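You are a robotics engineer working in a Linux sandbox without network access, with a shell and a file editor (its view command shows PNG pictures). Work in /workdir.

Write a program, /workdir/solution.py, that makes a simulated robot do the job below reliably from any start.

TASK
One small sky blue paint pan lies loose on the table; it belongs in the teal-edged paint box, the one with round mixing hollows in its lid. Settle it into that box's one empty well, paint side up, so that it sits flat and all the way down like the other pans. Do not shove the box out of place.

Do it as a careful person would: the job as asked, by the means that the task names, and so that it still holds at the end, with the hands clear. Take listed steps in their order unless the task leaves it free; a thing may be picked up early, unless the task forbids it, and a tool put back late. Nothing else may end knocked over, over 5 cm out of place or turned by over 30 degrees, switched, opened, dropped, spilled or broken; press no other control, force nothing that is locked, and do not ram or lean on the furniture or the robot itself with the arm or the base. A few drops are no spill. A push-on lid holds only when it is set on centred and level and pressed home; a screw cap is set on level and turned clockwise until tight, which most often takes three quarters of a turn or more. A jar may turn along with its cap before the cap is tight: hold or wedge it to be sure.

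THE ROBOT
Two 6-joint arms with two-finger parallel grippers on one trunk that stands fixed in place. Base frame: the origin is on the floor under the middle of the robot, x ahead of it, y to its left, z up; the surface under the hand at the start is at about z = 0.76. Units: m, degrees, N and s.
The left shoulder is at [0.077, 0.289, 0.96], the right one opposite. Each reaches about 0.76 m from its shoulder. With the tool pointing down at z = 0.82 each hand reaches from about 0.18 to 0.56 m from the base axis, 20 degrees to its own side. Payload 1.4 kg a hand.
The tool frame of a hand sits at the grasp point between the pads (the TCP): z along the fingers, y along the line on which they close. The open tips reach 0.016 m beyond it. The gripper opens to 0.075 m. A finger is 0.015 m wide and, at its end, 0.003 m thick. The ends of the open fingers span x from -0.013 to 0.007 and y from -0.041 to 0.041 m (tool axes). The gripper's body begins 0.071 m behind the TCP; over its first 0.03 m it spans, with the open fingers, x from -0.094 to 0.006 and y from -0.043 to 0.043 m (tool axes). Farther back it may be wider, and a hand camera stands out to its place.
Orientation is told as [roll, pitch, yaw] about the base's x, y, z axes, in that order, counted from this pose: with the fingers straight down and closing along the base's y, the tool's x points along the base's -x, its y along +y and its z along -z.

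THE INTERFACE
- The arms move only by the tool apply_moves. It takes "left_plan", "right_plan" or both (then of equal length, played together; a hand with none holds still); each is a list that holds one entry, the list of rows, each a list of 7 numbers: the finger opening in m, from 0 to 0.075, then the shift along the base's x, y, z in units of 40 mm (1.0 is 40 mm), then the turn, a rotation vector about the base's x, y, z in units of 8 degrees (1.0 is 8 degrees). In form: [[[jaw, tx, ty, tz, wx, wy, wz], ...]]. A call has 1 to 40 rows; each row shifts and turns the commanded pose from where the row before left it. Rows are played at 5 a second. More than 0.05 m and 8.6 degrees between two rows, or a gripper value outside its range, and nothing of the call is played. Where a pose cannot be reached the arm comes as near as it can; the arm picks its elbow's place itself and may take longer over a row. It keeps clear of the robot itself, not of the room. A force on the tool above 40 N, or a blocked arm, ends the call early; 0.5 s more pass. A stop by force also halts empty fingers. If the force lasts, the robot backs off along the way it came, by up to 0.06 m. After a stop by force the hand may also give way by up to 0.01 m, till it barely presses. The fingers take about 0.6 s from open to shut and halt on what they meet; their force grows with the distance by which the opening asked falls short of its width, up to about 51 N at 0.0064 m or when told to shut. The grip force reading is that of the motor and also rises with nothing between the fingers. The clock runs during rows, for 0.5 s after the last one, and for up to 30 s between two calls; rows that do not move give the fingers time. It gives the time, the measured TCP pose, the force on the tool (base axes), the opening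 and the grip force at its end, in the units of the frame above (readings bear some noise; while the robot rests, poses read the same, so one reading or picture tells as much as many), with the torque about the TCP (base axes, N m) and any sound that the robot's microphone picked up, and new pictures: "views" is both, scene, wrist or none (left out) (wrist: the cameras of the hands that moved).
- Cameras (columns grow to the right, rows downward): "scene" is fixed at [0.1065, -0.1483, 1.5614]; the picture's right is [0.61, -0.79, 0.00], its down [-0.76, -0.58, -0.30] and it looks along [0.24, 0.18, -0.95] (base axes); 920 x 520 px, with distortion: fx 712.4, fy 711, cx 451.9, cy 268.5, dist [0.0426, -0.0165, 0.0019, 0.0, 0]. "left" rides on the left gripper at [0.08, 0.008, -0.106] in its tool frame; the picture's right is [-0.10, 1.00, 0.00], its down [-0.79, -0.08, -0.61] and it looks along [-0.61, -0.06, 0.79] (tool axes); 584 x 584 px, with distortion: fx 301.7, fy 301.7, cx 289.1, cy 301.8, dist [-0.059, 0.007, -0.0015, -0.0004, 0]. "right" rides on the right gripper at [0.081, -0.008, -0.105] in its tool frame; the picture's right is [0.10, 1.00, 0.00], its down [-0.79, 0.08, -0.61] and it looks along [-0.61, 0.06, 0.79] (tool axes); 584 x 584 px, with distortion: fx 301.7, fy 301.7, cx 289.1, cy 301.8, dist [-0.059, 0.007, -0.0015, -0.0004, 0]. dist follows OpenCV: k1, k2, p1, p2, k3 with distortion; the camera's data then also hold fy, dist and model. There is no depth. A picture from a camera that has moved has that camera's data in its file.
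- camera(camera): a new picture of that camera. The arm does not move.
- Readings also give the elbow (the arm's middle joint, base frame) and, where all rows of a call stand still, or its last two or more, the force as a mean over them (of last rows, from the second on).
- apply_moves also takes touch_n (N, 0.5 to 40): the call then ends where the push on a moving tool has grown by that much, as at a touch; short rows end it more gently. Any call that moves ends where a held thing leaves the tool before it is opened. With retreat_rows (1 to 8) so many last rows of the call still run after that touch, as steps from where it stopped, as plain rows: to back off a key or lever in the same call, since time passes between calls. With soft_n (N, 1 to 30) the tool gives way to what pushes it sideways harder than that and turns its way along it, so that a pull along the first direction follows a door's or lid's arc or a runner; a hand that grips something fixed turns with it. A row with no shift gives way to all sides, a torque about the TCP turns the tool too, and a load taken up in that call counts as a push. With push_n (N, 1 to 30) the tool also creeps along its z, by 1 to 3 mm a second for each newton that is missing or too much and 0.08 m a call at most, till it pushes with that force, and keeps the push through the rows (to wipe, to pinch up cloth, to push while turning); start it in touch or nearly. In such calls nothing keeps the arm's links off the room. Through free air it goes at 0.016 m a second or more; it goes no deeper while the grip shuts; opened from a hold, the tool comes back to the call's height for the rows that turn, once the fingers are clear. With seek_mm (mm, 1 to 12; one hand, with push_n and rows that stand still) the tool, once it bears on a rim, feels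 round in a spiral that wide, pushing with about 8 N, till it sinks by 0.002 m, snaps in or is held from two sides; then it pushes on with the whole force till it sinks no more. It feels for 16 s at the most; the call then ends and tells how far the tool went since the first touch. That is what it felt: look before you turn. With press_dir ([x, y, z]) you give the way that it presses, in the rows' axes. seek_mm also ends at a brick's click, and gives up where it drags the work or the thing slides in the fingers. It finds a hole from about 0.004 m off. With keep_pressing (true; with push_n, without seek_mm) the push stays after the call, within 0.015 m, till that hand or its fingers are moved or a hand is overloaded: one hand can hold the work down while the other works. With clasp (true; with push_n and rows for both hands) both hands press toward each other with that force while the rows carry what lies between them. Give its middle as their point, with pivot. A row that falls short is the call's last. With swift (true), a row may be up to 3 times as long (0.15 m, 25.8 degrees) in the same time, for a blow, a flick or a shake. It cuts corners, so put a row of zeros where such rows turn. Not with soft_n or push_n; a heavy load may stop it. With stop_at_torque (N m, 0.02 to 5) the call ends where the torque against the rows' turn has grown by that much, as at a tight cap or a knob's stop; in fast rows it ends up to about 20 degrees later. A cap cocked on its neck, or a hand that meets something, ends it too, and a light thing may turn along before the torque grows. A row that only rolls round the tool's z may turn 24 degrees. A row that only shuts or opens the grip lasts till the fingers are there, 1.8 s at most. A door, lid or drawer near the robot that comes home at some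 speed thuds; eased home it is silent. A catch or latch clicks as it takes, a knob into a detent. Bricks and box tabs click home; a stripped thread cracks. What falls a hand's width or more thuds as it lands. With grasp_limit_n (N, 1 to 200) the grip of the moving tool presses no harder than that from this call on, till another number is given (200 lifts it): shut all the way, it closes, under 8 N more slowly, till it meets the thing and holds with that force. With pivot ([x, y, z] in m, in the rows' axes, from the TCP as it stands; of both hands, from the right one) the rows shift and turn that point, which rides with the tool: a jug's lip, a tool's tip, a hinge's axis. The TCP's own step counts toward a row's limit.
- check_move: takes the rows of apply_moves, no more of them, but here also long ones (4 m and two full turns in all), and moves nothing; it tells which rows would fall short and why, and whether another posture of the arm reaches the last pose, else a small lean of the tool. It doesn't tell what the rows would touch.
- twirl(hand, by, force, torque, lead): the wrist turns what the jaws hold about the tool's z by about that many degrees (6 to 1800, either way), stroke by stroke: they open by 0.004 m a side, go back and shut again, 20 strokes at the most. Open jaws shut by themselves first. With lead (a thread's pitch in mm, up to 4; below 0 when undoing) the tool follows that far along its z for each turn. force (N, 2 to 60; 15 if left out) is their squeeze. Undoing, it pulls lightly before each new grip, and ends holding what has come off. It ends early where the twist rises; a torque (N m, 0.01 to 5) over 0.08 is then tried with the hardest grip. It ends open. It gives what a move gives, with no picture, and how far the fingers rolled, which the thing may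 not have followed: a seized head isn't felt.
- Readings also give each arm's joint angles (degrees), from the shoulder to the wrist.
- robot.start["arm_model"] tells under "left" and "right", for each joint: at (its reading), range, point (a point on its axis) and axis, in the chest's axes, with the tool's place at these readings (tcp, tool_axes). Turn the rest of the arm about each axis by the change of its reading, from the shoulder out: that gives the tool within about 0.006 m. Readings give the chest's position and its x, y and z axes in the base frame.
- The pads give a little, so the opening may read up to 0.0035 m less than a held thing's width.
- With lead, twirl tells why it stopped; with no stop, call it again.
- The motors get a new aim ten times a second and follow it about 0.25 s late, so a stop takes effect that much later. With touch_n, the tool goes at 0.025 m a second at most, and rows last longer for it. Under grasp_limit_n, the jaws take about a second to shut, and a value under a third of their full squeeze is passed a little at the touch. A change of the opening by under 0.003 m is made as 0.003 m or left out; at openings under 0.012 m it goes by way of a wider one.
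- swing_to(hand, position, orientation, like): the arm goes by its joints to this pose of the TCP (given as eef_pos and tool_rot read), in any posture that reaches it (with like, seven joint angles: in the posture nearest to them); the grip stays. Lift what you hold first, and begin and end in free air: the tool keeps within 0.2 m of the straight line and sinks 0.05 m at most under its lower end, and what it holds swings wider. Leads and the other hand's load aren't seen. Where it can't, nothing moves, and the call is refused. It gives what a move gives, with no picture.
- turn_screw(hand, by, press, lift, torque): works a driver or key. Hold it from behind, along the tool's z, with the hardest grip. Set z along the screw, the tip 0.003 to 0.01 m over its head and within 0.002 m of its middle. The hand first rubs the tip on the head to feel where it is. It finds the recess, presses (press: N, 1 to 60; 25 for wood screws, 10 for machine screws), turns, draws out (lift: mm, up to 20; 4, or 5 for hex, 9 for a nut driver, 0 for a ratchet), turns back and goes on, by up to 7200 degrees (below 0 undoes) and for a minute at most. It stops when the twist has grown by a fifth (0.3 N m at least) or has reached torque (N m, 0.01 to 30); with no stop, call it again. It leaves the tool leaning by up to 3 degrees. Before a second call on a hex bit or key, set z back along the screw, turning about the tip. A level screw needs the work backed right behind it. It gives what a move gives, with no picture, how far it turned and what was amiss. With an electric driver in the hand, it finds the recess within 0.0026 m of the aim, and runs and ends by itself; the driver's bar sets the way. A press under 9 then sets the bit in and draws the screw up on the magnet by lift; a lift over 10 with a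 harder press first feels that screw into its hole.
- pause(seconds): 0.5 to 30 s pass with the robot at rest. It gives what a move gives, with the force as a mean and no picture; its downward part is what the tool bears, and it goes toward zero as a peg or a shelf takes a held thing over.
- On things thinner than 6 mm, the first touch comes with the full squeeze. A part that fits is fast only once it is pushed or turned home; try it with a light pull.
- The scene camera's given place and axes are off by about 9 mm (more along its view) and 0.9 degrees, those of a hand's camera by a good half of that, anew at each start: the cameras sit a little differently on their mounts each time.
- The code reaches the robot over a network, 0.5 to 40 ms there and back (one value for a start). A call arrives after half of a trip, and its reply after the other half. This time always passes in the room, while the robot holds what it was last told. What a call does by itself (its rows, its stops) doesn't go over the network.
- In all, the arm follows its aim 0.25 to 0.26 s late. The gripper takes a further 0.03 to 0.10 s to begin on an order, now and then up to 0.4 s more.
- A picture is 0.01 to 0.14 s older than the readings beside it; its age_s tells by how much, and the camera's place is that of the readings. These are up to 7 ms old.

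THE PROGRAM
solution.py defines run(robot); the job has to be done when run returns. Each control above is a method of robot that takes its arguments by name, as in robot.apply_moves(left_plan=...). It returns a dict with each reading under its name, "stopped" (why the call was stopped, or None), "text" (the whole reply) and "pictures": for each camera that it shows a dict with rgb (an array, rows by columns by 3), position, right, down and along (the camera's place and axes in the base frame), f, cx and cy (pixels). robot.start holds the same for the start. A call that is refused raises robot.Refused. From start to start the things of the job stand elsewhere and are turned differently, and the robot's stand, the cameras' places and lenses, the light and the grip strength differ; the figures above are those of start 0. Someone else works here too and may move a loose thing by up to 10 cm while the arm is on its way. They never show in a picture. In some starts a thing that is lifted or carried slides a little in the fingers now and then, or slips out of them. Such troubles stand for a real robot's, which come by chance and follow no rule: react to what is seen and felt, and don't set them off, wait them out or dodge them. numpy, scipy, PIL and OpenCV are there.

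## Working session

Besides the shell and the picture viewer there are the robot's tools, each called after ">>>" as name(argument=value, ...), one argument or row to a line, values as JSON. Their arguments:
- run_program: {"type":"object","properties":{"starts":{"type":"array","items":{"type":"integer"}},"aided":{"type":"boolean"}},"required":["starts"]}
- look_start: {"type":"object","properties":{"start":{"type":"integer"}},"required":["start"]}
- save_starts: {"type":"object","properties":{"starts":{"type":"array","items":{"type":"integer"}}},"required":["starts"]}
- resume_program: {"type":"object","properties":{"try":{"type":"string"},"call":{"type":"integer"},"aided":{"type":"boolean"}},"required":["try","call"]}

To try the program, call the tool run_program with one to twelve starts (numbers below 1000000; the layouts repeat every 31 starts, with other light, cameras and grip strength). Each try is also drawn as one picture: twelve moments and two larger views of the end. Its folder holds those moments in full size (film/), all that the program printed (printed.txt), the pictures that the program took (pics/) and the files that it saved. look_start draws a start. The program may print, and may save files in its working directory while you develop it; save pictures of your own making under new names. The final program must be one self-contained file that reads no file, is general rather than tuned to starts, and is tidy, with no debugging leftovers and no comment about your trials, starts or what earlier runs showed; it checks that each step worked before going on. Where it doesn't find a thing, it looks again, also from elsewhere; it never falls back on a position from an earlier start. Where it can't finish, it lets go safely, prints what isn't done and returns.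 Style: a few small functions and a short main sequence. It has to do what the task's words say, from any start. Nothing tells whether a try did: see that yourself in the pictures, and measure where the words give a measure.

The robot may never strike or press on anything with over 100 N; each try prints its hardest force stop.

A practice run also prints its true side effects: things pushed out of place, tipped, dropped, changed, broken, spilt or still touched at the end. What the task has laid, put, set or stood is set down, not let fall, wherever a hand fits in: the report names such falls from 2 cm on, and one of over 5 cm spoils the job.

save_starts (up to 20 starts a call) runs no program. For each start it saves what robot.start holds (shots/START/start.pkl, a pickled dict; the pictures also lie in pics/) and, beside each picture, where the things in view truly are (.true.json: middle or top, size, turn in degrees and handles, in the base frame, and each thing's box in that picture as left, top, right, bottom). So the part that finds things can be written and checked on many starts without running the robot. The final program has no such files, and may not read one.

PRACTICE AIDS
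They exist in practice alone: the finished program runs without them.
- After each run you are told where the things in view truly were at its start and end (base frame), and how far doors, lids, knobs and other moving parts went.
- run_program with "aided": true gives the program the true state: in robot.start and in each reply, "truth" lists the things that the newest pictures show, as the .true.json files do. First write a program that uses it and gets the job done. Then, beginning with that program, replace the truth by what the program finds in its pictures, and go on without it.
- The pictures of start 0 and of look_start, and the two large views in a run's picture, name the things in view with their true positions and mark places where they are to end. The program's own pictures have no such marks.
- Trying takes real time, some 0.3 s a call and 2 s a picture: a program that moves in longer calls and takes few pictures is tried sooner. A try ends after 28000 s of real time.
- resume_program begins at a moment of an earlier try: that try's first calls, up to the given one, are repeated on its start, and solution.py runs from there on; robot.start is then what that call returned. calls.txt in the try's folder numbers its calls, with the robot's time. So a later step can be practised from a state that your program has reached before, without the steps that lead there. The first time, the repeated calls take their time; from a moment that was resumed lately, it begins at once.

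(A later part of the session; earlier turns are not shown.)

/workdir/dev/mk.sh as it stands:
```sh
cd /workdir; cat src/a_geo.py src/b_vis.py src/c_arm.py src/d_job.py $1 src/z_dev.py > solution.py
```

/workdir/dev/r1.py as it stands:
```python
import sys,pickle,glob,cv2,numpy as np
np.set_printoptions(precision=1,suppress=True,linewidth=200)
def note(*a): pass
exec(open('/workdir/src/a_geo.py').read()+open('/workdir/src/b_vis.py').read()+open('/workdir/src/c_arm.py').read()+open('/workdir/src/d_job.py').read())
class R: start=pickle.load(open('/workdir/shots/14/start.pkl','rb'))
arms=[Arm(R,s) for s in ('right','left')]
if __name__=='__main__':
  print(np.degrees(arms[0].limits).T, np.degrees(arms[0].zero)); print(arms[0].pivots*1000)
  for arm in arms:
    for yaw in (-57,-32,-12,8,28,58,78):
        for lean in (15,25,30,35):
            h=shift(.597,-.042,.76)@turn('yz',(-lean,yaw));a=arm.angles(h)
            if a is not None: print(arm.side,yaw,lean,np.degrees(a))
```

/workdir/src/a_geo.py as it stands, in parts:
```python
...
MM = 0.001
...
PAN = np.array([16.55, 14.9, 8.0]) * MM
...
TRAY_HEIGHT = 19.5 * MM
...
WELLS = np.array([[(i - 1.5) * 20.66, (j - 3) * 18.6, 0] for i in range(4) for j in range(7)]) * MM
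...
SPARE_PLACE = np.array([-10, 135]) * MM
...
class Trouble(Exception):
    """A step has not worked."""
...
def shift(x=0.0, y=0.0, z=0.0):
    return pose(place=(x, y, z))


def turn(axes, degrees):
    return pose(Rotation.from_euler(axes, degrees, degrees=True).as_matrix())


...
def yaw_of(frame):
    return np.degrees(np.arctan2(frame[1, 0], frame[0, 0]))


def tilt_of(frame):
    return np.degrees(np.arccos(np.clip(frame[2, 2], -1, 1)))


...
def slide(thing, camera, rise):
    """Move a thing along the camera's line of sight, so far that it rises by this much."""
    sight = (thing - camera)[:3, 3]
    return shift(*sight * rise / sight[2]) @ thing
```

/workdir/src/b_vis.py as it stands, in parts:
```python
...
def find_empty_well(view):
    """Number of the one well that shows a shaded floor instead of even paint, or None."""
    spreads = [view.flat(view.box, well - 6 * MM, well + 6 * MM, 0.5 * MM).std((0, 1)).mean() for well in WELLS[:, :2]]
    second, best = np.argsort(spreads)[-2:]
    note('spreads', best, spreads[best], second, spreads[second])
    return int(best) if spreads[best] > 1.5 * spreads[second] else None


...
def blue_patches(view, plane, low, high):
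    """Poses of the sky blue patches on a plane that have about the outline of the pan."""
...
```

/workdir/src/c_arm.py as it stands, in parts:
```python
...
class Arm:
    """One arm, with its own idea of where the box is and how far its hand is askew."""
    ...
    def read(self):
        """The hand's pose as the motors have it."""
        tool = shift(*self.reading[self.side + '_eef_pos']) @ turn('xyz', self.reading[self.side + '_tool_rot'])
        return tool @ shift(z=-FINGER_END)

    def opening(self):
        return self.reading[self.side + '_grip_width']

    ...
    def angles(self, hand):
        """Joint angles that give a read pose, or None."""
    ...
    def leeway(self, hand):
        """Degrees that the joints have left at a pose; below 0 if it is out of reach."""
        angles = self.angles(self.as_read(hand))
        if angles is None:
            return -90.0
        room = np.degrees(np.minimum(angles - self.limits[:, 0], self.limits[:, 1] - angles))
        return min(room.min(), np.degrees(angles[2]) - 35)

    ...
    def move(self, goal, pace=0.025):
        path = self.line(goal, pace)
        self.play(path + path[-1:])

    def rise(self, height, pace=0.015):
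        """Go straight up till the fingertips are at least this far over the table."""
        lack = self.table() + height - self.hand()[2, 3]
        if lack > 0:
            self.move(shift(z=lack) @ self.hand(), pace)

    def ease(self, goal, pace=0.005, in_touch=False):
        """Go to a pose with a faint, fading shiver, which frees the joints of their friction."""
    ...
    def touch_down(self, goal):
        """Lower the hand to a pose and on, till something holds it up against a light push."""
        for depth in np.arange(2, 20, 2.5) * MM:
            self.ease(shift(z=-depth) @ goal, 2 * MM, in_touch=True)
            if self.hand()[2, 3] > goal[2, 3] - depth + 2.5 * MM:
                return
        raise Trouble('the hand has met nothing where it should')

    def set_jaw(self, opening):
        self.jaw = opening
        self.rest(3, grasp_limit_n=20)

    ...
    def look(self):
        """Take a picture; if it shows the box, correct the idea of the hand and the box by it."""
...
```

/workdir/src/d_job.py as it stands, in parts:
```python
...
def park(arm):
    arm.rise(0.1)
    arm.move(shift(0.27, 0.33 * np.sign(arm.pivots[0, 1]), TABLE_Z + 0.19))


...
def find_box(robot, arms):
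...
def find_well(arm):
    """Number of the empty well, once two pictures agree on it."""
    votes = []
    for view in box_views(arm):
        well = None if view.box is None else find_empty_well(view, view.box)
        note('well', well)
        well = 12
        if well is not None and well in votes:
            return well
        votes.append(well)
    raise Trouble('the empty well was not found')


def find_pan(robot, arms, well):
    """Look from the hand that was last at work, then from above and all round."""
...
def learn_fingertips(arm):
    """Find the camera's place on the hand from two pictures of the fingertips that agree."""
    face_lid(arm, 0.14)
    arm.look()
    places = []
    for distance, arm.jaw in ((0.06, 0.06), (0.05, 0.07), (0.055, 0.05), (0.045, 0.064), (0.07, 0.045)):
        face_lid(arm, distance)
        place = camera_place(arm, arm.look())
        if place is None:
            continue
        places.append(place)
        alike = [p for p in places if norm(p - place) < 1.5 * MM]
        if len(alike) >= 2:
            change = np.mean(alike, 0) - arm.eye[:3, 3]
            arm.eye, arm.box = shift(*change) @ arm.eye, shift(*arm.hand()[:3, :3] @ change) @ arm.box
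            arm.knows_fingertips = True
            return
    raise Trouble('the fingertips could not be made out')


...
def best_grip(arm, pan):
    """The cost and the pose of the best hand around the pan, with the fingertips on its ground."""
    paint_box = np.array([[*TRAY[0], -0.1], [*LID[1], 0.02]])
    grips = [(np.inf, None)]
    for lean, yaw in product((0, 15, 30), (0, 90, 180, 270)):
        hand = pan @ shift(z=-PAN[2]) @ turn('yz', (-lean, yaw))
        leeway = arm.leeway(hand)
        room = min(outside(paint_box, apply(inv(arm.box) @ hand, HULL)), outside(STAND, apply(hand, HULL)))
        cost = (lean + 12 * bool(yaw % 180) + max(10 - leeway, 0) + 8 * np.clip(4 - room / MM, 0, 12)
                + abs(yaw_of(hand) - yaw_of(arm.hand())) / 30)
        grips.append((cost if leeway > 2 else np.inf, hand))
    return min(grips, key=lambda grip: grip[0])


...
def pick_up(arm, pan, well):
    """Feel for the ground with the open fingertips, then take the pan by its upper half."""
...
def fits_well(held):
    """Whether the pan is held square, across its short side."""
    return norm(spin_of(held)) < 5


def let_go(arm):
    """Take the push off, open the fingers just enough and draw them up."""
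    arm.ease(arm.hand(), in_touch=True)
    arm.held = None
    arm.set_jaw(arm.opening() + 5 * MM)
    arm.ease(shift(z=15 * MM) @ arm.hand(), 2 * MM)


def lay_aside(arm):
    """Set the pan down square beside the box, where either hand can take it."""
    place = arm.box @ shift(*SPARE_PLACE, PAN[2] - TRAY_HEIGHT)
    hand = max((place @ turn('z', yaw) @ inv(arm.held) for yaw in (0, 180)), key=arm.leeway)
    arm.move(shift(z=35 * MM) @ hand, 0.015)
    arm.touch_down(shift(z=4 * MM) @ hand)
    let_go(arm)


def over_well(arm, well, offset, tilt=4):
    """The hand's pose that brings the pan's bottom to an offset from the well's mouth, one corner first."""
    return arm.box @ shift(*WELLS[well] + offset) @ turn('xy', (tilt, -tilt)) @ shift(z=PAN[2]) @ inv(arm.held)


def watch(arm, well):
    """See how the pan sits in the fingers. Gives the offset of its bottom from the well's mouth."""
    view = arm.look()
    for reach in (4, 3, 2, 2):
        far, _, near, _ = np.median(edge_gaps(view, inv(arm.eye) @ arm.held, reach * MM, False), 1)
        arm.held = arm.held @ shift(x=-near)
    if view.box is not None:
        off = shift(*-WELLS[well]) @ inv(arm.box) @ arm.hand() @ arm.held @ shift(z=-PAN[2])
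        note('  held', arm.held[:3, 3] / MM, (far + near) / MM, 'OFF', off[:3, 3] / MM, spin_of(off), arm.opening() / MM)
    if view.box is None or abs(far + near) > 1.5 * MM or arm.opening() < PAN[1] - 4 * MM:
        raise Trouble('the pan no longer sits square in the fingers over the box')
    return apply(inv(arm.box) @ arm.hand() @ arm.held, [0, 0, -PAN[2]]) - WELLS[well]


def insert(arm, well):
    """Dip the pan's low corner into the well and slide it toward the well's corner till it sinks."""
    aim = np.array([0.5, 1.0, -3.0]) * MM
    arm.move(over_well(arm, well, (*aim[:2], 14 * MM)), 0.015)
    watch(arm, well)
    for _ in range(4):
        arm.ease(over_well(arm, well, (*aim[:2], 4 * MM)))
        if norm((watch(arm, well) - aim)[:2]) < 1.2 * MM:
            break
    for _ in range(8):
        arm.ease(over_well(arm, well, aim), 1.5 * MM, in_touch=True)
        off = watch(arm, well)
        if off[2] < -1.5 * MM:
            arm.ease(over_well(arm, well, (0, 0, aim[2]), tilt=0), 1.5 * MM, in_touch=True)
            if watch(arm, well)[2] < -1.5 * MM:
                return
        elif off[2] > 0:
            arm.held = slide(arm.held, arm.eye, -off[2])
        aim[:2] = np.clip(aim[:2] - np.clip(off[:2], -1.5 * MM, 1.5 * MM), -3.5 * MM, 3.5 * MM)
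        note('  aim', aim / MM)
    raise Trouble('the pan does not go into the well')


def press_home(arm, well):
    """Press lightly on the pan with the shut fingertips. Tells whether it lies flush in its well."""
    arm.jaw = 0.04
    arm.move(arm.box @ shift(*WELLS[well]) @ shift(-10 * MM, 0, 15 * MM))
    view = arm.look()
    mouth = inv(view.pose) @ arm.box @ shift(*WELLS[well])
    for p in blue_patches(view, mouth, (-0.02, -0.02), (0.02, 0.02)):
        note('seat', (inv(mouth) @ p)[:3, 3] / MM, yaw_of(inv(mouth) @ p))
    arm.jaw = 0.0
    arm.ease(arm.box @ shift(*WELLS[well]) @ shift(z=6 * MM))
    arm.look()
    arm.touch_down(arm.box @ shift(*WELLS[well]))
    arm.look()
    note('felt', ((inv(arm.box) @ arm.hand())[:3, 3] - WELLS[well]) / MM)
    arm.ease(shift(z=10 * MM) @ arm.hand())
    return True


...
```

```bash
cd /workdir && python3 - <<'EOF'
s=open('src/d_job.py').read()
s=s.replace("""        well = None if view.box is None else find_empty_well(view, view.box)
        note('well', well)
        well = 12
""","""        well = None if view.box is None else find_empty_well(view)
        note('well', well)
""")
s=s.replace("((0.06, 0.06), (0.05, 0.07), (0.055, 0.05), (0.045, 0.064), (0.07, 0.045))","((0.065, 0.05), (0.06, 0.058), (0.075, 0.045), (0.05, 0.064), (0.085, 0.04))")
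s=s.replace("""    for lean, yaw in product((0, 15, 30), (0, 90, 180, 270)):
        hand = pan @ shift(z=-PAN[2]) @ turn('yz', (-lean, yaw))
""","""    for lean, yaw, skew in product((0, 15, 28, 35), (0, 90, 180, 270), (0, -15, 15)):
        hand = pan @ shift(z=-PAN[2]) @ turn('yz', (-lean, yaw + skew))
""")
s=s.replace("""                + abs(yaw_of(hand) - yaw_of(arm.hand())) / 30)""","""                + 4 * abs(skew) + abs(yaw_of(hand) - yaw_of(arm.hand())) / 30)""")
a=s.index('def let_go');b=s.index('def over_well')
s=s[:a]+'''def let_go(arm):
    """Open the fingers just enough and draw them up."""
    arm.held = None
    arm.set_jaw(arm.opening() + 5 * MM)
    arm.ease(shift(z=15 * MM) @ arm.hand(), 2 * MM)


def lay_aside(arm):
    """Set the pan down square beside the box, where either hand can take it."""
    place = arm.box @ shift(*SPARE_PLACE, PAN[2] - TRAY_HEIGHT)
    hand = max((place @ turn('z', yaw) @ inv(arm.held) for yaw in (0, 180)), key=arm.leeway)
    arm.move(shift(z=35 * MM) @ hand, 0.015)
    arm.touch_down(shift(z=4 * MM) @ hand)
    arm.ease(arm.hand(), in_touch=True)
    let_go(arm)


'''+s[b:]
s=s.replace("abs(far + near) > 1.5 * MM or","not -2.3 * MM < far + near < 1.0 * MM or")
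a=s.index('def insert')
s=s[:a]+'''def insert(arm, well):
    """Dip the pan's low corner into the well and slide it toward the well's corner till it sinks."""
    aim = np.array([1.0, 1.2, -3.0]) * MM
    arm.move(over_well(arm, well, (*aim[:2], 14 * MM)), 0.015)
    watch(arm, well)
    for _ in range(4):
        arm.ease(over_well(arm, well, (*aim[:2], 4 * MM)))
        if norm((watch(arm, well) - aim)[:2]) < 1.2 * MM:
            break
    for enough in np.linspace(1.9, 1.2, 8) * MM:
        arm.ease(over_well(arm, well, aim), 1.5 * MM, in_touch=True)
        off = watch(arm, well)
        if off[2] < -enough and np.abs(off[:2]).max() < 1.3 * MM:
            return
        on_rim = off[:2].min() > 0 and off[:2].max() > 1 * MM
        if on_rim:
            arm.held = slide(arm.held, arm.eye, -0.3 * MM - off[2])
        aim[:2] = np.clip(aim[:2] - np.clip(off[:2] + 0.2 * MM, -1.5 * MM, 1.5 * MM), -3.5 * MM, 3.5 * MM)
        note('  aim', aim / MM)
    raise Trouble('the pan does not go into the well')


def paint_offset(arm, well):
    """How far sky blue paint lies from the well's middle; None unless it is near and about square."""
    arm.jaw = 0.04
    arm.move(arm.box @ shift(*WELLS[well]) @ shift(-10 * MM, 0, 25 * MM))
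    view = arm.look()
    if view.box is None:
        raise Trouble('the paint box is not in sight')
    mouth = view.box @ shift(*WELLS[well])
    for patch in blue_patches(view, mouth, (-13 * MM, -12 * MM), (13 * MM, 12 * MM)):
        patch = inv(mouth) @ patch
        note('seat', patch[:3, 3] / MM, yaw_of(patch))
        if norm(patch[:3, 3]) < 5 * MM and abs((yaw_of(patch) + 45) % 90 - 45) < 12:
            return patch[:3, 3]
    return None


def press(arm, well, off):
    """Press on the pan with shut fingertips, rubbing it off the rim. Tells whether it feels flush."""
    arm.jaw = 0.0
    arm.ease(arm.box @ shift(*WELLS[well] + off) @ shift(z=12 * MM))
    arm.look()
    mouth = arm.box @ shift(*WELLS[well])
    arm.touch_down(mouth @ shift(*off) @ shift(z=PAN[2]))
    note('felt', (inv(mouth) @ arm.hand())[:3, 3] / MM)
    if arm.hand()[2, 3] > mouth[2, 3] + 1.5 * MM:
        arm.ease(mouth @ shift(*-1.5 * off) @ shift(z=arm.hand()[2, 3] - mouth[2, 3] - 3 * MM), MM, in_touch=True)
    arm.look()
    height = (inv(arm.box) @ arm.hand())[2, 3]
    note('felt', ((inv(arm.box) @ arm.hand())[:3, 3] - WELLS[well]) / MM)
    arm.ease(shift(z=15 * MM) @ arm.hand())
    return height < 0.7 * MM


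def is_home(arm, well):
    """Whether the pan feels flush under a press and is then seen in the middle of the well."""
    flush = False
    for presses_left in (3, 2, 1, 0):
        off = paint_offset(arm, well)
        if off is not None and flush and norm(off) < 1.5 * MM:
            return True
        if off is None or not presses_left:
            return False
        flush = press(arm, well, off)


# ---------------------------------------------------------------- the job

def back_off(arm):
    """End with an empty hand that is clear of everything."""
    if arm.held is not None and arm.opening() > 5 * MM:
        arm.rise(0.038)
        lay_aside(arm)
    arm.held = None
    arm.rise(0.07)


def take_turn(arms, arm):
    """Give one arm the room over the table; it then stands first in the list."""
    arms.sort(key=lambda other: other is not arm)
    park(arms[1])
    arm.rise(0.05)
    if not arm.knows_fingertips:
        learn_fingertips(arm)


def get_bearings(robot, arms):
    """Find the box. Gives the arm that is nearer to it and the number of the empty well."""
    box = arms[0].box = arms[1].box = find_box(robot, arms)
    setter = min(arms, key=lambda arm: norm(arm.pivots[0] - box[:3, 3]))
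    take_turn(arms, setter)
    return setter, find_well(setter)


def settle_pan(robot, arms, setter, well):
    """Bring the pan into the well, by way of the spare place if the first grip will not do."""
    for _ in range(4):
        take_turn(arms, setter)
        if is_home(setter, well):
            return
        pan = find_pan(robot, arms, well)
        arm = min(arms, key=lambda arm: best_grip(arm, pan)[0] + 15 * (arm is not setter))
        note('CHOICE', arm.side, *[f'{a.side} {best_grip(a, pan)[0]:.1f}' for a in arms])
        take_turn(arms, arm)
        pick_up(arm, pan, well)
        if arm is setter and fits_well(arm.held):
            insert(arm, well)
            let_go(arm)
        else:
            lay_aside(arm)
    raise Trouble('the pan does not settle in the well')


def clear_hands(robot, arms):
    for arm in arms:
        park(arm)


def persist(step, robot, arms, *known):
    """Do a step of the job; after a trouble, back off and begin it anew."""
    for _ in range(7):
        try:
            back_off(arms[0])
            return step(robot, arms, *known)
        except (Trouble, robot.Refused) as trouble:
            reason = str(trouble)
            note('TROUBLE', trouble)
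    raise Trouble(reason)


def run(robot):
    arms = [Arm(robot, side) for side in ('right', 'left')]
    try:
        try:
            setter, well = persist(get_bearings, robot, arms)
            persist(settle_pan, robot, arms, setter, well)
            print('The pan sits flush in its well.')
        finally:
            persist(clear_hands, robot, arms)
    except Trouble as trouble:
        print(f'The job is not done: {trouble}.')
'''
open('src/d_job.py','w').write(s)
s=open('src/c_arm.py').read()
s=s.replace("np.degrees(angles[2]) - 35)","np.degrees(angles[2]) / 3 - 5)")
open('src/c_arm.py','w').write(s)
EOF
bash dev/mk.sh; cat > dev/r2.py <<'EOF'
from r1 import *
import time
for a in arms: a.box=shift(.356,-.186,.7795)
t=time.time()
for x,y in ((.6,0),(.597,-.042),(.58,.07),(.57,.2),(.45,.3),(.3,.31),(.2,.28),(.2,.15),(.2,0),(.19,-.06),(.22,-.1),(.25,-.15),(.56,-.1),(.45,-.085)):
    o=[]
    for yaw in range(0,90,15):
        c=[best_grip(a,shift(x,y,.768)@turn('z',yaw)) for a in arms]
        k=int(c[1][0]+15<c[0][0]);o.append('%s%3.0f/%2.0f/%4.0f'%('RL'[k],c[k][0],tilt_of(c[k][1]),yaw_of(c[k][1])) if c[k][1] is not None else '   none     ')
    print(x,y,*o,sep='\t')
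print((time.time()-t)/14/12)
EOF
cd dev; python3 r2.py
```

```text
0.6	0	R 37/35/   0	R 36/35/  15	R 36/35/  30	R 57/35/  45	L 48/35/ -30	L 48/35/ -15
0.597	-0.042	R 30/28/   0	R 29/28/  15	R 29/28/  30	R 31/28/  45	R 35/28/  60	R 41/35/  75
0.58	0.07	L 28/28/   0	L 28/28/  15	R 40/35/  30	R 41/35/  45	L 41/28/ -30	L 41/28/ -15
0.57	0.2	L 15/ 0/  90	L 15/15/  15	L 16/15/  30	L 16/15/  45	L  4/ 0/-120	L  5/ 0/-105
0.45	0.3	L  0/ 0/   0	L  0/ 0/  15	L  1/ 0/  30	L  1/ 0/  45	L  2/ 0/  60	L  2/ 0/  75
0.3	0.31	L  0/ 0/   0	L  0/ 0/  15	L  1/ 0/  30	L  1/ 0/  45	L  2/ 0/  60	L  2/ 0/  75
0.2	0.28	L  0/ 0/   0	L 48/ 0/  15	R100/35/ 120	L 97/ 0/  45	L 98/ 0/  60	L 60/ 0/ -15
0.2	0.15	R  0/ 0/   0	R 48/ 0/  15	L 69/15/-150	R 77/35/ 135	R 52/35/ 150	R 46/28/ 165
0.2	0	R  0/ 0/   0	R 48/ 0/  15	L 40/35/-150	R 77/35/ 135	R 52/35/ 150	R 47/28/ 165
0.19	-0.06	R 48/ 0/   0	L 81/35/-165	R 97/ 0/  30	R 98/ 0/  45	R 98/ 0/  60	R 98/ 0/  75
0.22	-0.1	R  0/ 0/   0	R  1/ 0/  15	R  1/ 0/  30	R 31/ 0/  45	R 13/ 0/ -30	R 12/ 0/ -15
0.25	-0.15	R  0/ 0/   0	R  1/ 0/  15	R  1/ 0/  30	R  2/ 0/  45	R  2/ 0/  60	R  2/ 0/  75
0.56	-0.1	R 16/15/   0	R 16/15/  15	R 16/15/  30	R 17/15/  45	R 19/15/  60	R 21/15/  75
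0.45	-0.085	R 15/ 0/  90	R 29/ 0/ 105	R 53/35/ -60	R 69/ 0/  45	R 46/ 0/  60	R 16/ 0/  75
0.20333491336731682
```

>>> run_program(
  starts=[0,1,2,5,12,14,7,15,19,21],
  aided=true,
)

```text
start 0: the program ran to its end; ended at 136 s after 62 calls; force stops 0; side effects: none; picture: runs/014_start0/film.png
truly, at the start (base frame, m): used sky blue paint pan middle [0.366, -0.015, 0.764], turned -172.0 degrees; sky blue well of the used paint box top [0.346, -0.099, 0.771], turned -90.0 degrees; used sepia paint pan middle [0.325, -0.155, 0.775], turned -90.0 degrees; used slate paint pan middle [0.325, -0.173, 0.775], turned -90.0 degrees; used olive paint pan middle [0.325, -0.136, 0.775], turned -90.0 degrees; used black paint pan middle [0.325, -0.192, 0.775], turned -90.0 degrees; used mint green paint pan middle [0.346, -0.155, 0.775], turned -90.0 degrees; used cobalt paint pan middle [0.346, -0.173, 0.775], turned -90.0 degrees; used umber paint pan middle [0.325, -0.118, 0.775], turned -90.0 degrees; used turquoise paint pan middle [0.346, -0.136, 0.775], turned -90.0 degrees; used deep green paint pan middle [0.346, -0.192, 0.775], turned -90.0 degrees; used indigo paint pan middle [0.346, -0.118, 0.775], turned -90.0 degrees; used brick red paint pan middle [0.366, -0.155, 0.775], turned -90.0 degrees; used scarlet paint pan middle [0.366, -0.173, 0.775], turned -90.0 degrees; used sap green paint pan middle [0.325, -0.099, 0.775], turned -90.0 degrees; used crimson paint pan middle [0.366, -0.136, 0.775], turned -90.0 degrees
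truly, at the end (base frame, m): used sky blue paint pan middle [0.345, -0.1, 0.775], turned 90.0 degrees; sky blue well of the used paint box top [0.345, -0.099, 0.771], turned -90.0 degrees; used black paint pan middle [0.325, -0.192, 0.775], turned -90.0 degrees; used deep green paint pan middle [0.346, -0.192, 0.775], turned -90.0 degrees; used slate paint pan middle [0.325, -0.174, 0.775], turned -90.0 degrees; used violet paint pan middle [0.366, -0.192, 0.775], turned -90.0 degrees; used cobalt paint pan middle [0.345, -0.174, 0.775], turned -90.0 degrees; used apricot paint pan middle [0.387, -0.192, 0.775], turned -90.0 degrees; used sepia paint pan middle [0.325, -0.155, 0.775], turned -90.0 degrees; used scarlet paint pan middle [0.366, -0.174, 0.775], turned -90.0 degrees; used mint green paint pan middle [0.345, -0.155, 0.775], turned -90.0 degrees; used coral paint pan middle [0.387, -0.174, 0.775], turned -90.0 degrees; used brick red paint pan middle [0.366, -0.155, 0.775], turned -90.0 degrees; used olive paint pan middle [0.325, -0.137, 0.775], turned -90.0 degrees; used turquoise paint pan middle [0.345, -0.137, 0.775], turned -90.0 degrees; used ochre paint pan middle [0.387, -0.155, 0.775], turned -90.0 degrees
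truly, parts that move: used paint box lid turns from 0 (shut) to 185 (open) degrees: 183.9 at the start, 183.9 to 183.9 on the way, 183.9 at the end
The pan sits flush in its well.

start 1: the program ran to its end; ended at 240 s after 110 calls; force stops 0; side effects: none; picture: runs/014_start1/film.png
truly, at the start (base frame, m): used sky blue paint pan middle [0.422, 0.191, 0.764], turned -37.0 degrees; sky blue well of the used paint box top [0.296, -0.099, 0.771], turned -90.0 degrees; used sienna paint pan middle [0.275, -0.08, 0.775], turned -90.0 degrees; used teal paint pan middle [0.296, -0.08, 0.775], turned -90.0 degrees; used sap green paint pan middle [0.275, -0.099, 0.775], turned -90.0 degrees; used rose red paint pan middle [0.316, -0.08, 0.775], turned -90.0 degrees; used umber paint pan middle [0.275, -0.117, 0.775], turned -90.0 degrees; used vermilion paint pan middle [0.316, -0.099, 0.775], turned -90.0 degrees; used indigo paint pan middle [0.296, -0.117, 0.775], turned -90.0 degrees; used sand paint pan middle [0.337, -0.08, 0.775], turned -90.0 degrees; used magenta paint pan middle [0.316, -0.117, 0.775], turned -90.0 degrees; used olive paint pan middle [0.275, -0.136, 0.775], turned -90.0 degrees; used deep yellow paint pan middle [0.337, -0.099, 0.775], turned -90.0 degrees; used turquoise paint pan middle [0.296, -0.136, 0.775], turned -90.0 degrees; used lemon yellow paint pan middle [0.337, -0.117, 0.775], turned -90.0 degrees; used paint box middle [0.3, -0.13, 0.771], turned -90.0 degrees
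truly, at the end (base frame, m): used sky blue paint pan middle [0.295, -0.099, 0.775], turned -90.0 degrees; sky blue well of the used paint box top [0.295, -0.099, 0.771], turned -90.0 degrees; used black paint pan middle [0.275, -0.192, 0.775], turned -90.0 degrees; used deep green paint pan middle [0.295, -0.192, 0.775], turned -90.0 degrees; used violet paint pan middle [0.316, -0.192, 0.775], turned -90.0 degrees; used apricot paint pan middle [0.337, -0.192, 0.775], turned -90.0 degrees; used slate paint pan middle [0.275, -0.173, 0.775], turned -90.0 degrees; used cobalt paint pan middle [0.295, -0.173, 0.775], turned -90.0 degrees; used scarlet paint pan middle [0.316, -0.173, 0.775], turned -90.0 degrees; used coral paint pan middle [0.337, -0.173, 0.775], turned -90.0 degrees; used sepia paint pan middle [0.275, -0.155, 0.775], turned -90.0 degrees; used mint green paint pan middle [0.295, -0.155, 0.775], turned -90.0 degrees; used brick red paint pan middle [0.316, -0.155, 0.775], turned -90.0 degrees; used ochre paint pan middle [0.337, -0.155, 0.775], turned -90.0 degrees; used olive paint pan middle [0.275, -0.136, 0.775], turned -90.0 degrees; used turquoise paint pan middle [0.295, -0.136, 0.775], turned -90.0 degrees
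truly, parts that move: used paint box lid turns from 0 (shut) to 185 (open) degrees: 183.9 at the start, 183.9 to 183.9 on the way, 183.9 at the end
The pan sits flush in its well.

start 2: the program ran to its end; ended at 160 s after 72 calls; force stops 0; side effects: none; picture: runs/014_start2/film.png
truly, at the start (base frame, m): used sky blue paint pan middle [0.436, -0.034, 0.764], turned 9.0 degrees; sky blue well of the used paint box top [0.346, -0.099, 0.771], turned -90.0 degrees; used black paint pan middle [0.325, -0.192, 0.775], turned -90.0 degrees; used deep green paint pan middle [0.346, -0.192, 0.775], turned -90.0 degrees; used slate paint pan middle [0.325, -0.173, 0.775], turned -90.0 degrees; used violet paint pan middle [0.366, -0.192, 0.775], turned -90.0 degrees; used cobalt paint pan middle [0.346, -0.173, 0.775], turned -90.0 degrees; used scarlet paint pan middle [0.366, -0.173, 0.775], turned -90.0 degrees; used apricot paint pan middle [0.387, -0.192, 0.775], turned -90.0 degrees; used sepia paint pan middle [0.325, -0.155, 0.775], turned -90.0 degrees; used mint green paint pan middle [0.346, -0.155, 0.775], turned -90.0 degrees; used coral paint pan middle [0.387, -0.173, 0.775], turned -90.0 degrees; used brick red paint pan middle [0.366, -0.155, 0.775], turned -90.0 degrees; used olive paint pan middle [0.325, -0.136, 0.775], turned -90.0 degrees; used turquoise paint pan middle [0.346, -0.136, 0.775], turned -90.0 degrees; used ochre paint pan middle [0.387, -0.155, 0.775], turned -90.0 degrees
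truly, at the end (base frame, m): used sky blue paint pan middle [0.344, -0.098, 0.775], turned -90.0 degrees; sky blue well of the used paint box top [0.345, -0.099, 0.771], turned -90.0 degrees; used black paint pan middle [0.325, -0.192, 0.775], turned -90.0 degrees; used deep green paint pan middle [0.345, -0.192, 0.775], turned -90.0 degrees; used slate paint pan middle [0.325, -0.174, 0.775], turned -90.0 degrees; used violet paint pan middle [0.366, -0.192, 0.775], turned -90.0 degrees; used cobalt paint pan middle [0.345, -0.173, 0.775], turned -90.0 degrees; used apricot paint pan middle [0.387, -0.192, 0.775], turned -90.0 degrees; used sepia paint pan middle [0.325, -0.155, 0.775], turned -90.0 degrees; used scarlet paint pan middle [0.366, -0.173, 0.775], turned -90.0 degrees; used mint green paint pan middle [0.345, -0.155, 0.775], turned -90.0 degrees; used coral paint pan middle [0.387, -0.173, 0.775], turned -90.0 degrees; used brick red paint pan middle [0.366, -0.155, 0.775], turned -90.0 degrees; used olive paint pan middle [0.324, -0.136, 0.775], turned -90.0 degrees; used turquoise paint pan middle [0.345, -0.136, 0.775], turned -90.0 degrees; used ochre paint pan middle [0.387, -0.155, 0.775], turned -90.0 degrees
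truly, parts that move: used paint box lid turns from 0 (shut) to 185 (open) degrees: 183.9 at the start, 183.9 to 183.9 on the way, 183.9 at the end
The pan sits flush in its well.

start 5: the program ran to its end; ended at 217 s after 93 calls; force stops 0; side effects: none; picture: runs/014_start5/film.png
truly, at the start (base frame, m): used sky blue paint pan middle [0.449, 0.148, 0.764], turned 106.0 degrees; sky blue well of the used paint box top [0.296, -0.149, 0.771], turned -90.0 degrees; used rose red paint pan middle [0.316, -0.13, 0.775], turned -90.0 degrees; used sand paint pan middle [0.337, -0.13, 0.775], turned -90.0 degrees; used teal paint pan middle [0.296, -0.13, 0.775], turned -90.0 degrees; used vermilion paint pan middle [0.316, -0.149, 0.775], turned -90.0 degrees; used deep yellow paint pan middle [0.337, -0.149, 0.775], turned -90.0 degrees; used sienna paint pan middle [0.275, -0.13, 0.775], turned -90.0 degrees; used magenta paint pan middle [0.316, -0.167, 0.775], turned -90.0 degrees; used sap green paint pan middle [0.275, -0.149, 0.775], turned -90.0 degrees; used lemon yellow paint pan middle [0.337, -0.167, 0.775], turned -90.0 degrees; used indigo paint pan middle [0.296, -0.167, 0.775], turned -90.0 degrees; used umber paint pan middle [0.275, -0.167, 0.775], turned -90.0 degrees; used crimson paint pan middle [0.316, -0.186, 0.775], turned -90.0 degrees; used orange paint pan middle [0.337, -0.186, 0.775], turned -90.0 degrees; used turquoise paint pan middle [0.296, -0.186, 0.775], turned -90.0 degrees
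truly, at the end (base frame, m): used sky blue paint pan middle [0.295, -0.149, 0.775], turned 90.0 degrees; sky blue well of the used paint box top [0.295, -0.149, 0.771], turned -90.0 degrees; used black paint pan middle [0.275, -0.242, 0.775], turned -90.0 degrees; used deep green paint pan middle [0.295, -0.242, 0.775], turned -90.0 degrees; used violet paint pan middle [0.316, -0.242, 0.775], turned -90.0 degrees; used slate paint pan middle [0.275, -0.224, 0.775], turned -90.0 degrees; used cobalt paint pan middle [0.295, -0.223, 0.775], turned -90.0 degrees; used apricot paint pan middle [0.337, -0.242, 0.775], turned -90.0 degrees; used scarlet paint pan middle [0.316, -0.223, 0.775], turned -90.0 degrees; used sepia paint pan middle [0.275, -0.205, 0.775], turned -90.0 degrees; used coral paint pan middle [0.337, -0.223, 0.775], turned -90.0 degrees; used mint green paint pan middle [0.295, -0.205, 0.775], turned -90.0 degrees; used brick red paint pan middle [0.316, -0.205, 0.775], turned -90.0 degrees; used ochre paint pan middle [0.337, -0.205, 0.775], turned -90.0 degrees; used olive paint pan middle [0.275, -0.186, 0.775], turned -90.0 degrees; used turquoise paint pan middle [0.295, -0.186, 0.775], turned -90.0 degrees
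truly, parts that move: used paint box lid turns from 0 (shut) to 185 (open) degrees: 183.9 at the start, 183.9 to 183.9 on the way, 183.9 at the end
The pan sits flush in its well.

start 12: the program ran to its end; ended at 145 s after 63 calls; force stops 0; side effects: none; picture: runs/014_start12/film.png
truly, at the start (base frame, m): used sky blue paint pan middle [0.264, -0.065, 0.764], turned -31.0 degrees; sky blue well of the used paint box top [0.296, -0.149, 0.771], turned -90.0 degrees; used deep green paint pan middle [0.296, -0.242, 0.775], turned -90.0 degrees; used violet paint pan middle [0.316, -0.242, 0.775], turned -90.0 degrees; used black paint pan middle [0.275, -0.242, 0.775], turned -90.0 degrees; used apricot paint pan middle [0.337, -0.242, 0.775], turned -90.0 degrees; used cobalt paint pan middle [0.296, -0.223, 0.775], turned -90.0 degrees; used scarlet paint pan middle [0.316, -0.223, 0.775], turned -90.0 degrees; used slate paint pan middle [0.275, -0.223, 0.775], turned -90.0 degrees; used coral paint pan middle [0.337, -0.223, 0.775], turned -90.0 degrees; used mint green paint pan middle [0.296, -0.205, 0.775], turned -90.0 degrees; used brick red paint pan middle [0.316, -0.205, 0.775], turned -90.0 degrees; used sepia paint pan middle [0.275, -0.205, 0.775], turned -90.0 degrees; used ochre paint pan middle [0.337, -0.205, 0.775], turned -90.0 degrees; used turquoise paint pan middle [0.296, -0.186, 0.775], turned -90.0 degrees; used crimson paint pan middle [0.316, -0.186, 0.775], turned -90.0 degrees
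truly, at the end (base frame, m): used sky blue paint pan middle [0.295, -0.149, 0.775], turned -90.0 degrees; sky blue well of the used paint box top [0.295, -0.149, 0.771], turned -90.0 degrees; used black paint pan middle [0.275, -0.242, 0.775], turned -90.0 degrees; used deep green paint pan middle [0.295, -0.242, 0.775], turned -90.0 degrees; used violet paint pan middle [0.316, -0.242, 0.775], turned -90.0 degrees; used slate paint pan middle [0.275, -0.223, 0.775], turned -90.0 degrees; used cobalt paint pan middle [0.295, -0.223, 0.775], turned -90.0 degrees; used apricot paint pan middle [0.337, -0.242, 0.775], turned -90.0 degrees; used scarlet paint pan middle [0.316, -0.223, 0.775], turned -90.0 degrees; used sepia paint pan middle [0.275, -0.205, 0.775], turned -90.0 degrees; used coral paint pan middle [0.337, -0.223, 0.775], turned -90.0 degrees; used mint green paint pan middle [0.295, -0.205, 0.775], turned -90.0 degrees; used brick red paint pan middle [0.316, -0.205, 0.775], turned -90.0 degrees; used ochre paint pan middle [0.337, -0.205, 0.775], turned -90.0 degrees; used olive paint pan middle [0.275, -0.186, 0.775], turned -90.0 degrees; used turquoise paint pan middle [0.295, -0.186, 0.775], turned -90.0 degrees
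truly, parts that move: used paint box lid turns from 0 (shut) to 185 (open) degrees: 183.9 at the start, 183.9 to 183.9 on the way, 183.9 at the end
The pan sits flush in its well.

start 14: the program ran to its end; ended at 223 s after 99 calls; force stops 0; side effects: none; picture: runs/014_start14/film.png
truly, at the start (base frame, m): used sky blue paint pan middle [0.503, -0.014, 0.764], turned 78.0 degrees; sky blue well of the used paint box top [0.346, -0.149, 0.771], turned -90.0 degrees; used black paint pan middle [0.325, -0.242, 0.775], turned -90.0 degrees; used slate paint pan middle [0.325, -0.223, 0.775], turned -90.0 degrees; used deep green paint pan middle [0.346, -0.242, 0.775], turned -90.0 degrees; used cobalt paint pan middle [0.346, -0.223, 0.775], turned -90.0 degrees; used sepia paint pan middle [0.325, -0.205, 0.775], turned -90.0 degrees; used mint green paint pan middle [0.346, -0.205, 0.775], turned -90.0 degrees; used violet paint pan middle [0.366, -0.242, 0.775], turned -90.0 degrees; used scarlet paint pan middle [0.366, -0.223, 0.775], turned -90.0 degrees; used olive paint pan middle [0.325, -0.186, 0.775], turned -90.0 degrees; used turquoise paint pan middle [0.346, -0.186, 0.775], turned -90.0 degrees; used brick red paint pan middle [0.366, -0.205, 0.775], turned -90.0 degrees; used apricot paint pan middle [0.387, -0.242, 0.775], turned -90.0 degrees; used umber paint pan middle [0.325, -0.168, 0.775], turned -90.0 degrees; used coral paint pan middle [0.387, -0.223, 0.775], turned -90.0 degrees
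truly, at the end (base frame, m): used sky blue paint pan middle [0.345, -0.15, 0.775], turned 90.0 degrees; sky blue well of the used paint box top [0.345, -0.149, 0.771], turned -90.0 degrees; used black paint pan middle [0.325, -0.242, 0.775], turned -90.0 degrees; used deep green paint pan middle [0.345, -0.242, 0.775], turned -90.0 degrees; used slate paint pan middle [0.325, -0.224, 0.775], turned -90.0 degrees; used violet paint pan middle [0.366, -0.242, 0.775], turned -90.0 degrees; used cobalt paint pan middle [0.345, -0.223, 0.775], turned -90.0 degrees; used sepia paint pan middle [0.325, -0.205, 0.775], turned -90.0 degrees; used scarlet paint pan middle [0.366, -0.223, 0.775], turned -90.0 degrees; used mint green paint pan middle [0.345, -0.205, 0.775], turned -90.0 degrees; used apricot paint pan middle [0.387, -0.242, 0.775], turned -90.0 degrees; used olive paint pan middle [0.324, -0.186, 0.775], turned -90.0 degrees; used brick red paint pan middle [0.366, -0.205, 0.775], turned -90.0 degrees; used coral paint pan middle [0.387, -0.223, 0.775], turned -90.0 degrees; used turquoise paint pan middle [0.345, -0.186, 0.775], turned -90.0 degrees; used umber paint pan middle [0.324, -0.168, 0.775], turned -90.0 degrees
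truly, parts that move: used paint box lid turns from 0 (shut) to 185 (open) degrees: 183.9 at the start, 183.9 to 183.9 on the way, 183.9 at the end
The pan sits flush in its well.

start 7: the program ran to its end; ended at 233 s after 106 calls; force stops 0; side effects: none; picture: runs/014_start7/film.png
truly, at the start (base frame, m): used sky blue paint pan middle [0.329, 0.124, 0.764], turned 8.0 degrees; sky blue well of the used paint box top [0.296, -0.149, 0.771], turned -90.0 degrees; used ochre paint pan middle [0.337, -0.205, 0.775], turned -90.0 degrees; used orange paint pan middle [0.337, -0.186, 0.775], turned -90.0 degrees; used brick red paint pan middle [0.316, -0.205, 0.775], turned -90.0 degrees; used coral paint pan middle [0.337, -0.223, 0.775], turned -90.0 degrees; used crimson paint pan middle [0.316, -0.186, 0.775], turned -90.0 degrees; used scarlet paint pan middle [0.316, -0.223, 0.775], turned -90.0 degrees; used lemon yellow paint pan middle [0.337, -0.168, 0.775], turned -90.0 degrees; used magenta paint pan middle [0.316, -0.168, 0.775], turned -90.0 degrees; used mint green paint pan middle [0.296, -0.205, 0.775], turned -90.0 degrees; used apricot paint pan middle [0.337, -0.242, 0.775], turned -90.0 degrees; used turquoise paint pan middle [0.296, -0.186, 0.775], turned -90.0 degrees; used violet paint pan middle [0.316, -0.242, 0.775], turned -90.0 degrees; used cobalt paint pan middle [0.296, -0.223, 0.775], turned -90.0 degrees; used deep yellow paint pan middle [0.337, -0.149, 0.775], turned -90.0 degrees
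truly, at the end (base frame, m): used sky blue paint pan middle [0.296, -0.151, 0.775], turned 90.0 degrees; sky blue well of the used paint box top [0.295, -0.15, 0.771], turned -90.0 degrees; used black paint pan middle [0.275, -0.243, 0.775], turned -90.0 degrees; used deep green paint pan middle [0.295, -0.243, 0.775], turned -90.0 degrees; used violet paint pan middle [0.316, -0.243, 0.775], turned -90.0 degrees; used slate paint pan middle [0.275, -0.224, 0.775], turned -90.0 degrees; used cobalt paint pan middle [0.295, -0.224, 0.775], turned -90.0 degrees; used apricot paint pan middle [0.337, -0.243, 0.775], turned -90.0 degrees; used scarlet paint pan middle [0.316, -0.224, 0.775], turned -90.0 degrees; used sepia paint pan middle [0.275, -0.206, 0.775], turned -90.0 degrees; used coral paint pan middle [0.337, -0.224, 0.775], turned -90.0 degrees; used mint green paint pan middle [0.295, -0.206, 0.775], turned -90.0 degrees; used brick red paint pan middle [0.316, -0.206, 0.775], turned -90.0 degrees; used ochre paint pan middle [0.337, -0.206, 0.775], turned -90.0 degrees; used olive paint pan middle [0.275, -0.187, 0.775], turned -90.0 degrees; used turquoise paint pan middle [0.295, -0.187, 0.775], turned -90.0 degrees
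truly, parts that move: used paint box lid turns from 0 (shut) to 185 (open) degrees: 183.9 at the start, 183.9 to 183.9 on the way, 183.9 at the end
The pan sits flush in its well.

start 15: the program ran to its end; ended at 143 s after 66 calls; force stops 0; side effects: none; picture: runs/014_start15/film.png
truly, at the start (base frame, m): used sky blue paint pan middle [0.254, -0.034, 0.764], turned 148.0 degrees; sky blue well of the used paint box top [0.296, -0.149, 0.771], turned -90.0 degrees; used deep green paint pan middle [0.296, -0.242, 0.775], turned -90.0 degrees; used violet paint pan middle [0.316, -0.242, 0.775], turned -90.0 degrees; used black paint pan middle [0.275, -0.242, 0.775], turned -90.0 degrees; used cobalt paint pan middle [0.296, -0.223, 0.775], turned -90.0 degrees; used scarlet paint pan middle [0.316, -0.223, 0.775], turned -90.0 degrees; used slate paint pan middle [0.275, -0.223, 0.775], turned -90.0 degrees; used apricot paint pan middle [0.337, -0.242, 0.775], turned -90.0 degrees; used coral paint pan middle [0.337, -0.223, 0.775], turned -90.0 degrees; used mint green paint pan middle [0.296, -0.205, 0.775], turned -90.0 degrees; used brick red paint pan middle [0.316, -0.205, 0.775], turned -90.0 degrees; used sepia paint pan middle [0.275, -0.205, 0.775], turned -90.0 degrees; used ochre paint pan middle [0.337, -0.205, 0.775], turned -90.0 degrees; used turquoise paint pan middle [0.296, -0.186, 0.775], turned -90.0 degrees; used crimson paint pan middle [0.316, -0.186, 0.775], turned -90.0 degrees
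truly, at the end (base frame, m): used sky blue paint pan middle [0.295, -0.15, 0.775], turned 88.0 degrees; sky blue well of the used paint box top [0.295, -0.15, 0.771], turned -90.0 degrees; used black paint pan middle [0.274, -0.243, 0.775], turned -90.0 degrees; used deep green paint pan middle [0.295, -0.243, 0.775], turned -90.0 degrees; used violet paint pan middle [0.316, -0.243, 0.775], turned -90.0 degrees; used slate paint pan middle [0.274, -0.224, 0.775], turned -90.0 degrees; used cobalt paint pan middle [0.295, -0.224, 0.775], turned -90.0 degrees; used apricot paint pan middle [0.337, -0.243, 0.775], turned -90.0 degrees; used scarlet paint pan middle [0.316, -0.224, 0.775], turned -90.0 degrees; used sepia paint pan middle [0.274, -0.206, 0.775], turned -90.0 degrees; used coral paint pan middle [0.336, -0.224, 0.775], turned -90.0 degrees; used mint green paint pan middle [0.295, -0.206, 0.775], turned -90.0 degrees; used brick red paint pan middle [0.316, -0.206, 0.775], turned -90.0 degrees; used ochre paint pan middle [0.336, -0.206, 0.775], turned -90.0 degrees; used olive paint pan middle [0.274, -0.187, 0.775], turned -90.0 degrees; used turquoise paint pan middle [0.295, -0.187, 0.775], turned -90.0 degrees
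truly, parts that move: used paint box lid turns from 0 (shut) to 185 (open) degrees: 183.9 at the start, 183.9 to 183.9 on the way, 183.9 at the end
The pan sits flush in its well.

start 19: the program ran to its end; ended at 134 s after 63 calls; force stops 0; side effects: none; picture: runs/014_start19/film.png
truly, at the start (base frame, m): used sky blue paint pan middle [0.244, 0.153, 0.764], turned -109.0 degrees; sky blue well of the used paint box top [0.296, -0.049, 0.771], turned -90.0 degrees; used sap green paint pan middle [0.275, -0.049, 0.775], turned -90.0 degrees; used umber paint pan middle [0.275, -0.067, 0.775], turned -90.0 degrees; used sienna paint pan middle [0.275, -0.03, 0.775], turned -90.0 degrees; used indigo paint pan middle [0.296, -0.067, 0.775], turned -90.0 degrees; used olive paint pan middle [0.275, -0.086, 0.775], turned -90.0 degrees; used teal paint pan middle [0.296, -0.03, 0.775], turned -90.0 degrees; used turquoise paint pan middle [0.296, -0.086, 0.775], turned -90.0 degrees; used vermilion paint pan middle [0.316, -0.049, 0.775], turned -90.0 degrees; used magenta paint pan middle [0.316, -0.067, 0.775], turned -90.0 degrees; used sepia paint pan middle [0.275, -0.105, 0.775], turned -90.0 degrees; used rose red paint pan middle [0.316, -0.03, 0.775], turned -90.0 degrees; used mint green paint pan middle [0.296, -0.105, 0.775], turned -90.0 degrees; used crimson paint pan middle [0.316, -0.086, 0.775], turned -90.0 degrees; used paint box middle [0.3, -0.08, 0.771], turned -90.0 degrees
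truly, at the end (base frame, m): used sky blue paint pan middle [0.295, -0.049, 0.775], turned -90.0 degrees; sky blue well of the used paint box top [0.295, -0.049, 0.771], turned -90.0 degrees; eraser middle [0.3, -0.5, 0.766], turned 90.0 degrees; used black paint pan middle [0.275, -0.142, 0.775], turned -90.0 degrees; used deep green paint pan middle [0.296, -0.142, 0.775], turned -90.0 degrees; used violet paint pan middle [0.316, -0.142, 0.775], turned -90.0 degrees; used apricot paint pan middle [0.337, -0.142, 0.775], turned -90.0 degrees; used slate paint pan middle [0.275, -0.123, 0.775], turned -90.0 degrees; used cobalt paint pan middle [0.295, -0.123, 0.775], turned -90.0 degrees; used scarlet paint pan middle [0.316, -0.123, 0.775], turned -90.0 degrees; mixing saucer middle [0.475, -0.29, 0.77], turned 90.0 degrees; used coral paint pan middle [0.337, -0.123, 0.775], turned -90.0 degrees; used sepia paint pan middle [0.275, -0.105, 0.775], turned -90.0 degrees; used mint green paint pan middle [0.295, -0.105, 0.775], turned -90.0 degrees; used brick red paint pan middle [0.316, -0.105, 0.775], turned -90.0 degrees; used ochre paint pan middle [0.337, -0.105, 0.775], turned -90.0 degrees
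truly, parts that move: used paint box lid turns from 0 (shut) to 185 (open) degrees: 183.9 at the start, 183.9 to 183.9 on the way, 183.9 at the end
The pan sits flush in its well.

start 21: the program ran to its end; ended at 142 s after 67 calls; force stops 0; side effects: none; picture: runs/014_start21/film.png
truly, at the start (base frame, m): used sky blue paint pan middle [0.403, -0.011, 0.764], turned -32.0 degrees; sky blue well of the used paint box top [0.296, -0.099, 0.771], turned -90.0 degrees; used apricot paint pan middle [0.337, -0.192, 0.775], turned -90.0 degrees; used violet paint pan middle [0.316, -0.192, 0.775], turned -90.0 degrees; used deep green paint pan middle [0.296, -0.192, 0.775], turned -90.0 degrees; used coral paint pan middle [0.337, -0.173, 0.775], turned -90.0 degrees; used scarlet paint pan middle [0.316, -0.173, 0.775], turned -90.0 degrees; used cobalt paint pan middle [0.296, -0.173, 0.775], turned -90.0 degrees; used black paint pan middle [0.275, -0.192, 0.775], turned -90.0 degrees; used ochre paint pan middle [0.337, -0.155, 0.775], turned -90.0 degrees; used brick red paint pan middle [0.316, -0.155, 0.775], turned -90.0 degrees; used slate paint pan middle [0.275, -0.173, 0.775], turned -90.0 degrees; used mint green paint pan middle [0.296, -0.155, 0.775], turned -90.0 degrees; used orange paint pan middle [0.337, -0.136, 0.775], turned -90.0 degrees; used crimson paint pan middle [0.316, -0.136, 0.775], turned -90.0 degrees; used sepia paint pan middle [0.275, -0.155, 0.775], turned -90.0 degrees
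truly, at the end (base frame, m): used sky blue paint pan middle [0.295, -0.099, 0.775], turned -89.0 degrees; sky blue well of the used paint box top [0.295, -0.099, 0.771], turned -90.0 degrees; used black paint pan middle [0.275, -0.192, 0.775], turned -90.0 degrees; used deep green paint pan middle [0.295, -0.192, 0.775], turned -90.0 degrees; used violet paint pan middle [0.316, -0.192, 0.775], turned -90.0 degrees; used apricot paint pan middle [0.337, -0.192, 0.775], turned -90.0 degrees; used slate paint pan middle [0.275, -0.173, 0.775], turned -90.0 degrees; used cobalt paint pan middle [0.295, -0.173, 0.775], turned -90.0 degrees; used scarlet paint pan middle [0.316, -0.173, 0.775], turned -90.0 degrees; used coral paint pan middle [0.337, -0.173, 0.775], turned -90.0 degrees; used sepia paint pan middle [0.275, -0.155, 0.775], turned -90.0 degrees; used mint green paint pan middle [0.295, -0.155, 0.775], turned -90.0 degrees; used brick red paint pan middle [0.316, -0.155, 0.775], turned -90.0 degrees; used ochre paint pan middle [0.337, -0.155, 0.775], turned -90.0 degrees; used olive paint pan middle [0.275, -0.136, 0.775], turned -90.0 degrees; used turquoise paint pan middle [0.295, -0.136, 0.775], turned -90.0 degrees
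truly, parts that move: used paint box lid turns from 0 (shut) to 185 (open) degrees: 183.9 at the start, 183.9 to 183.9 on the way, 183.9 at the end
The pan sits flush in its well.
```

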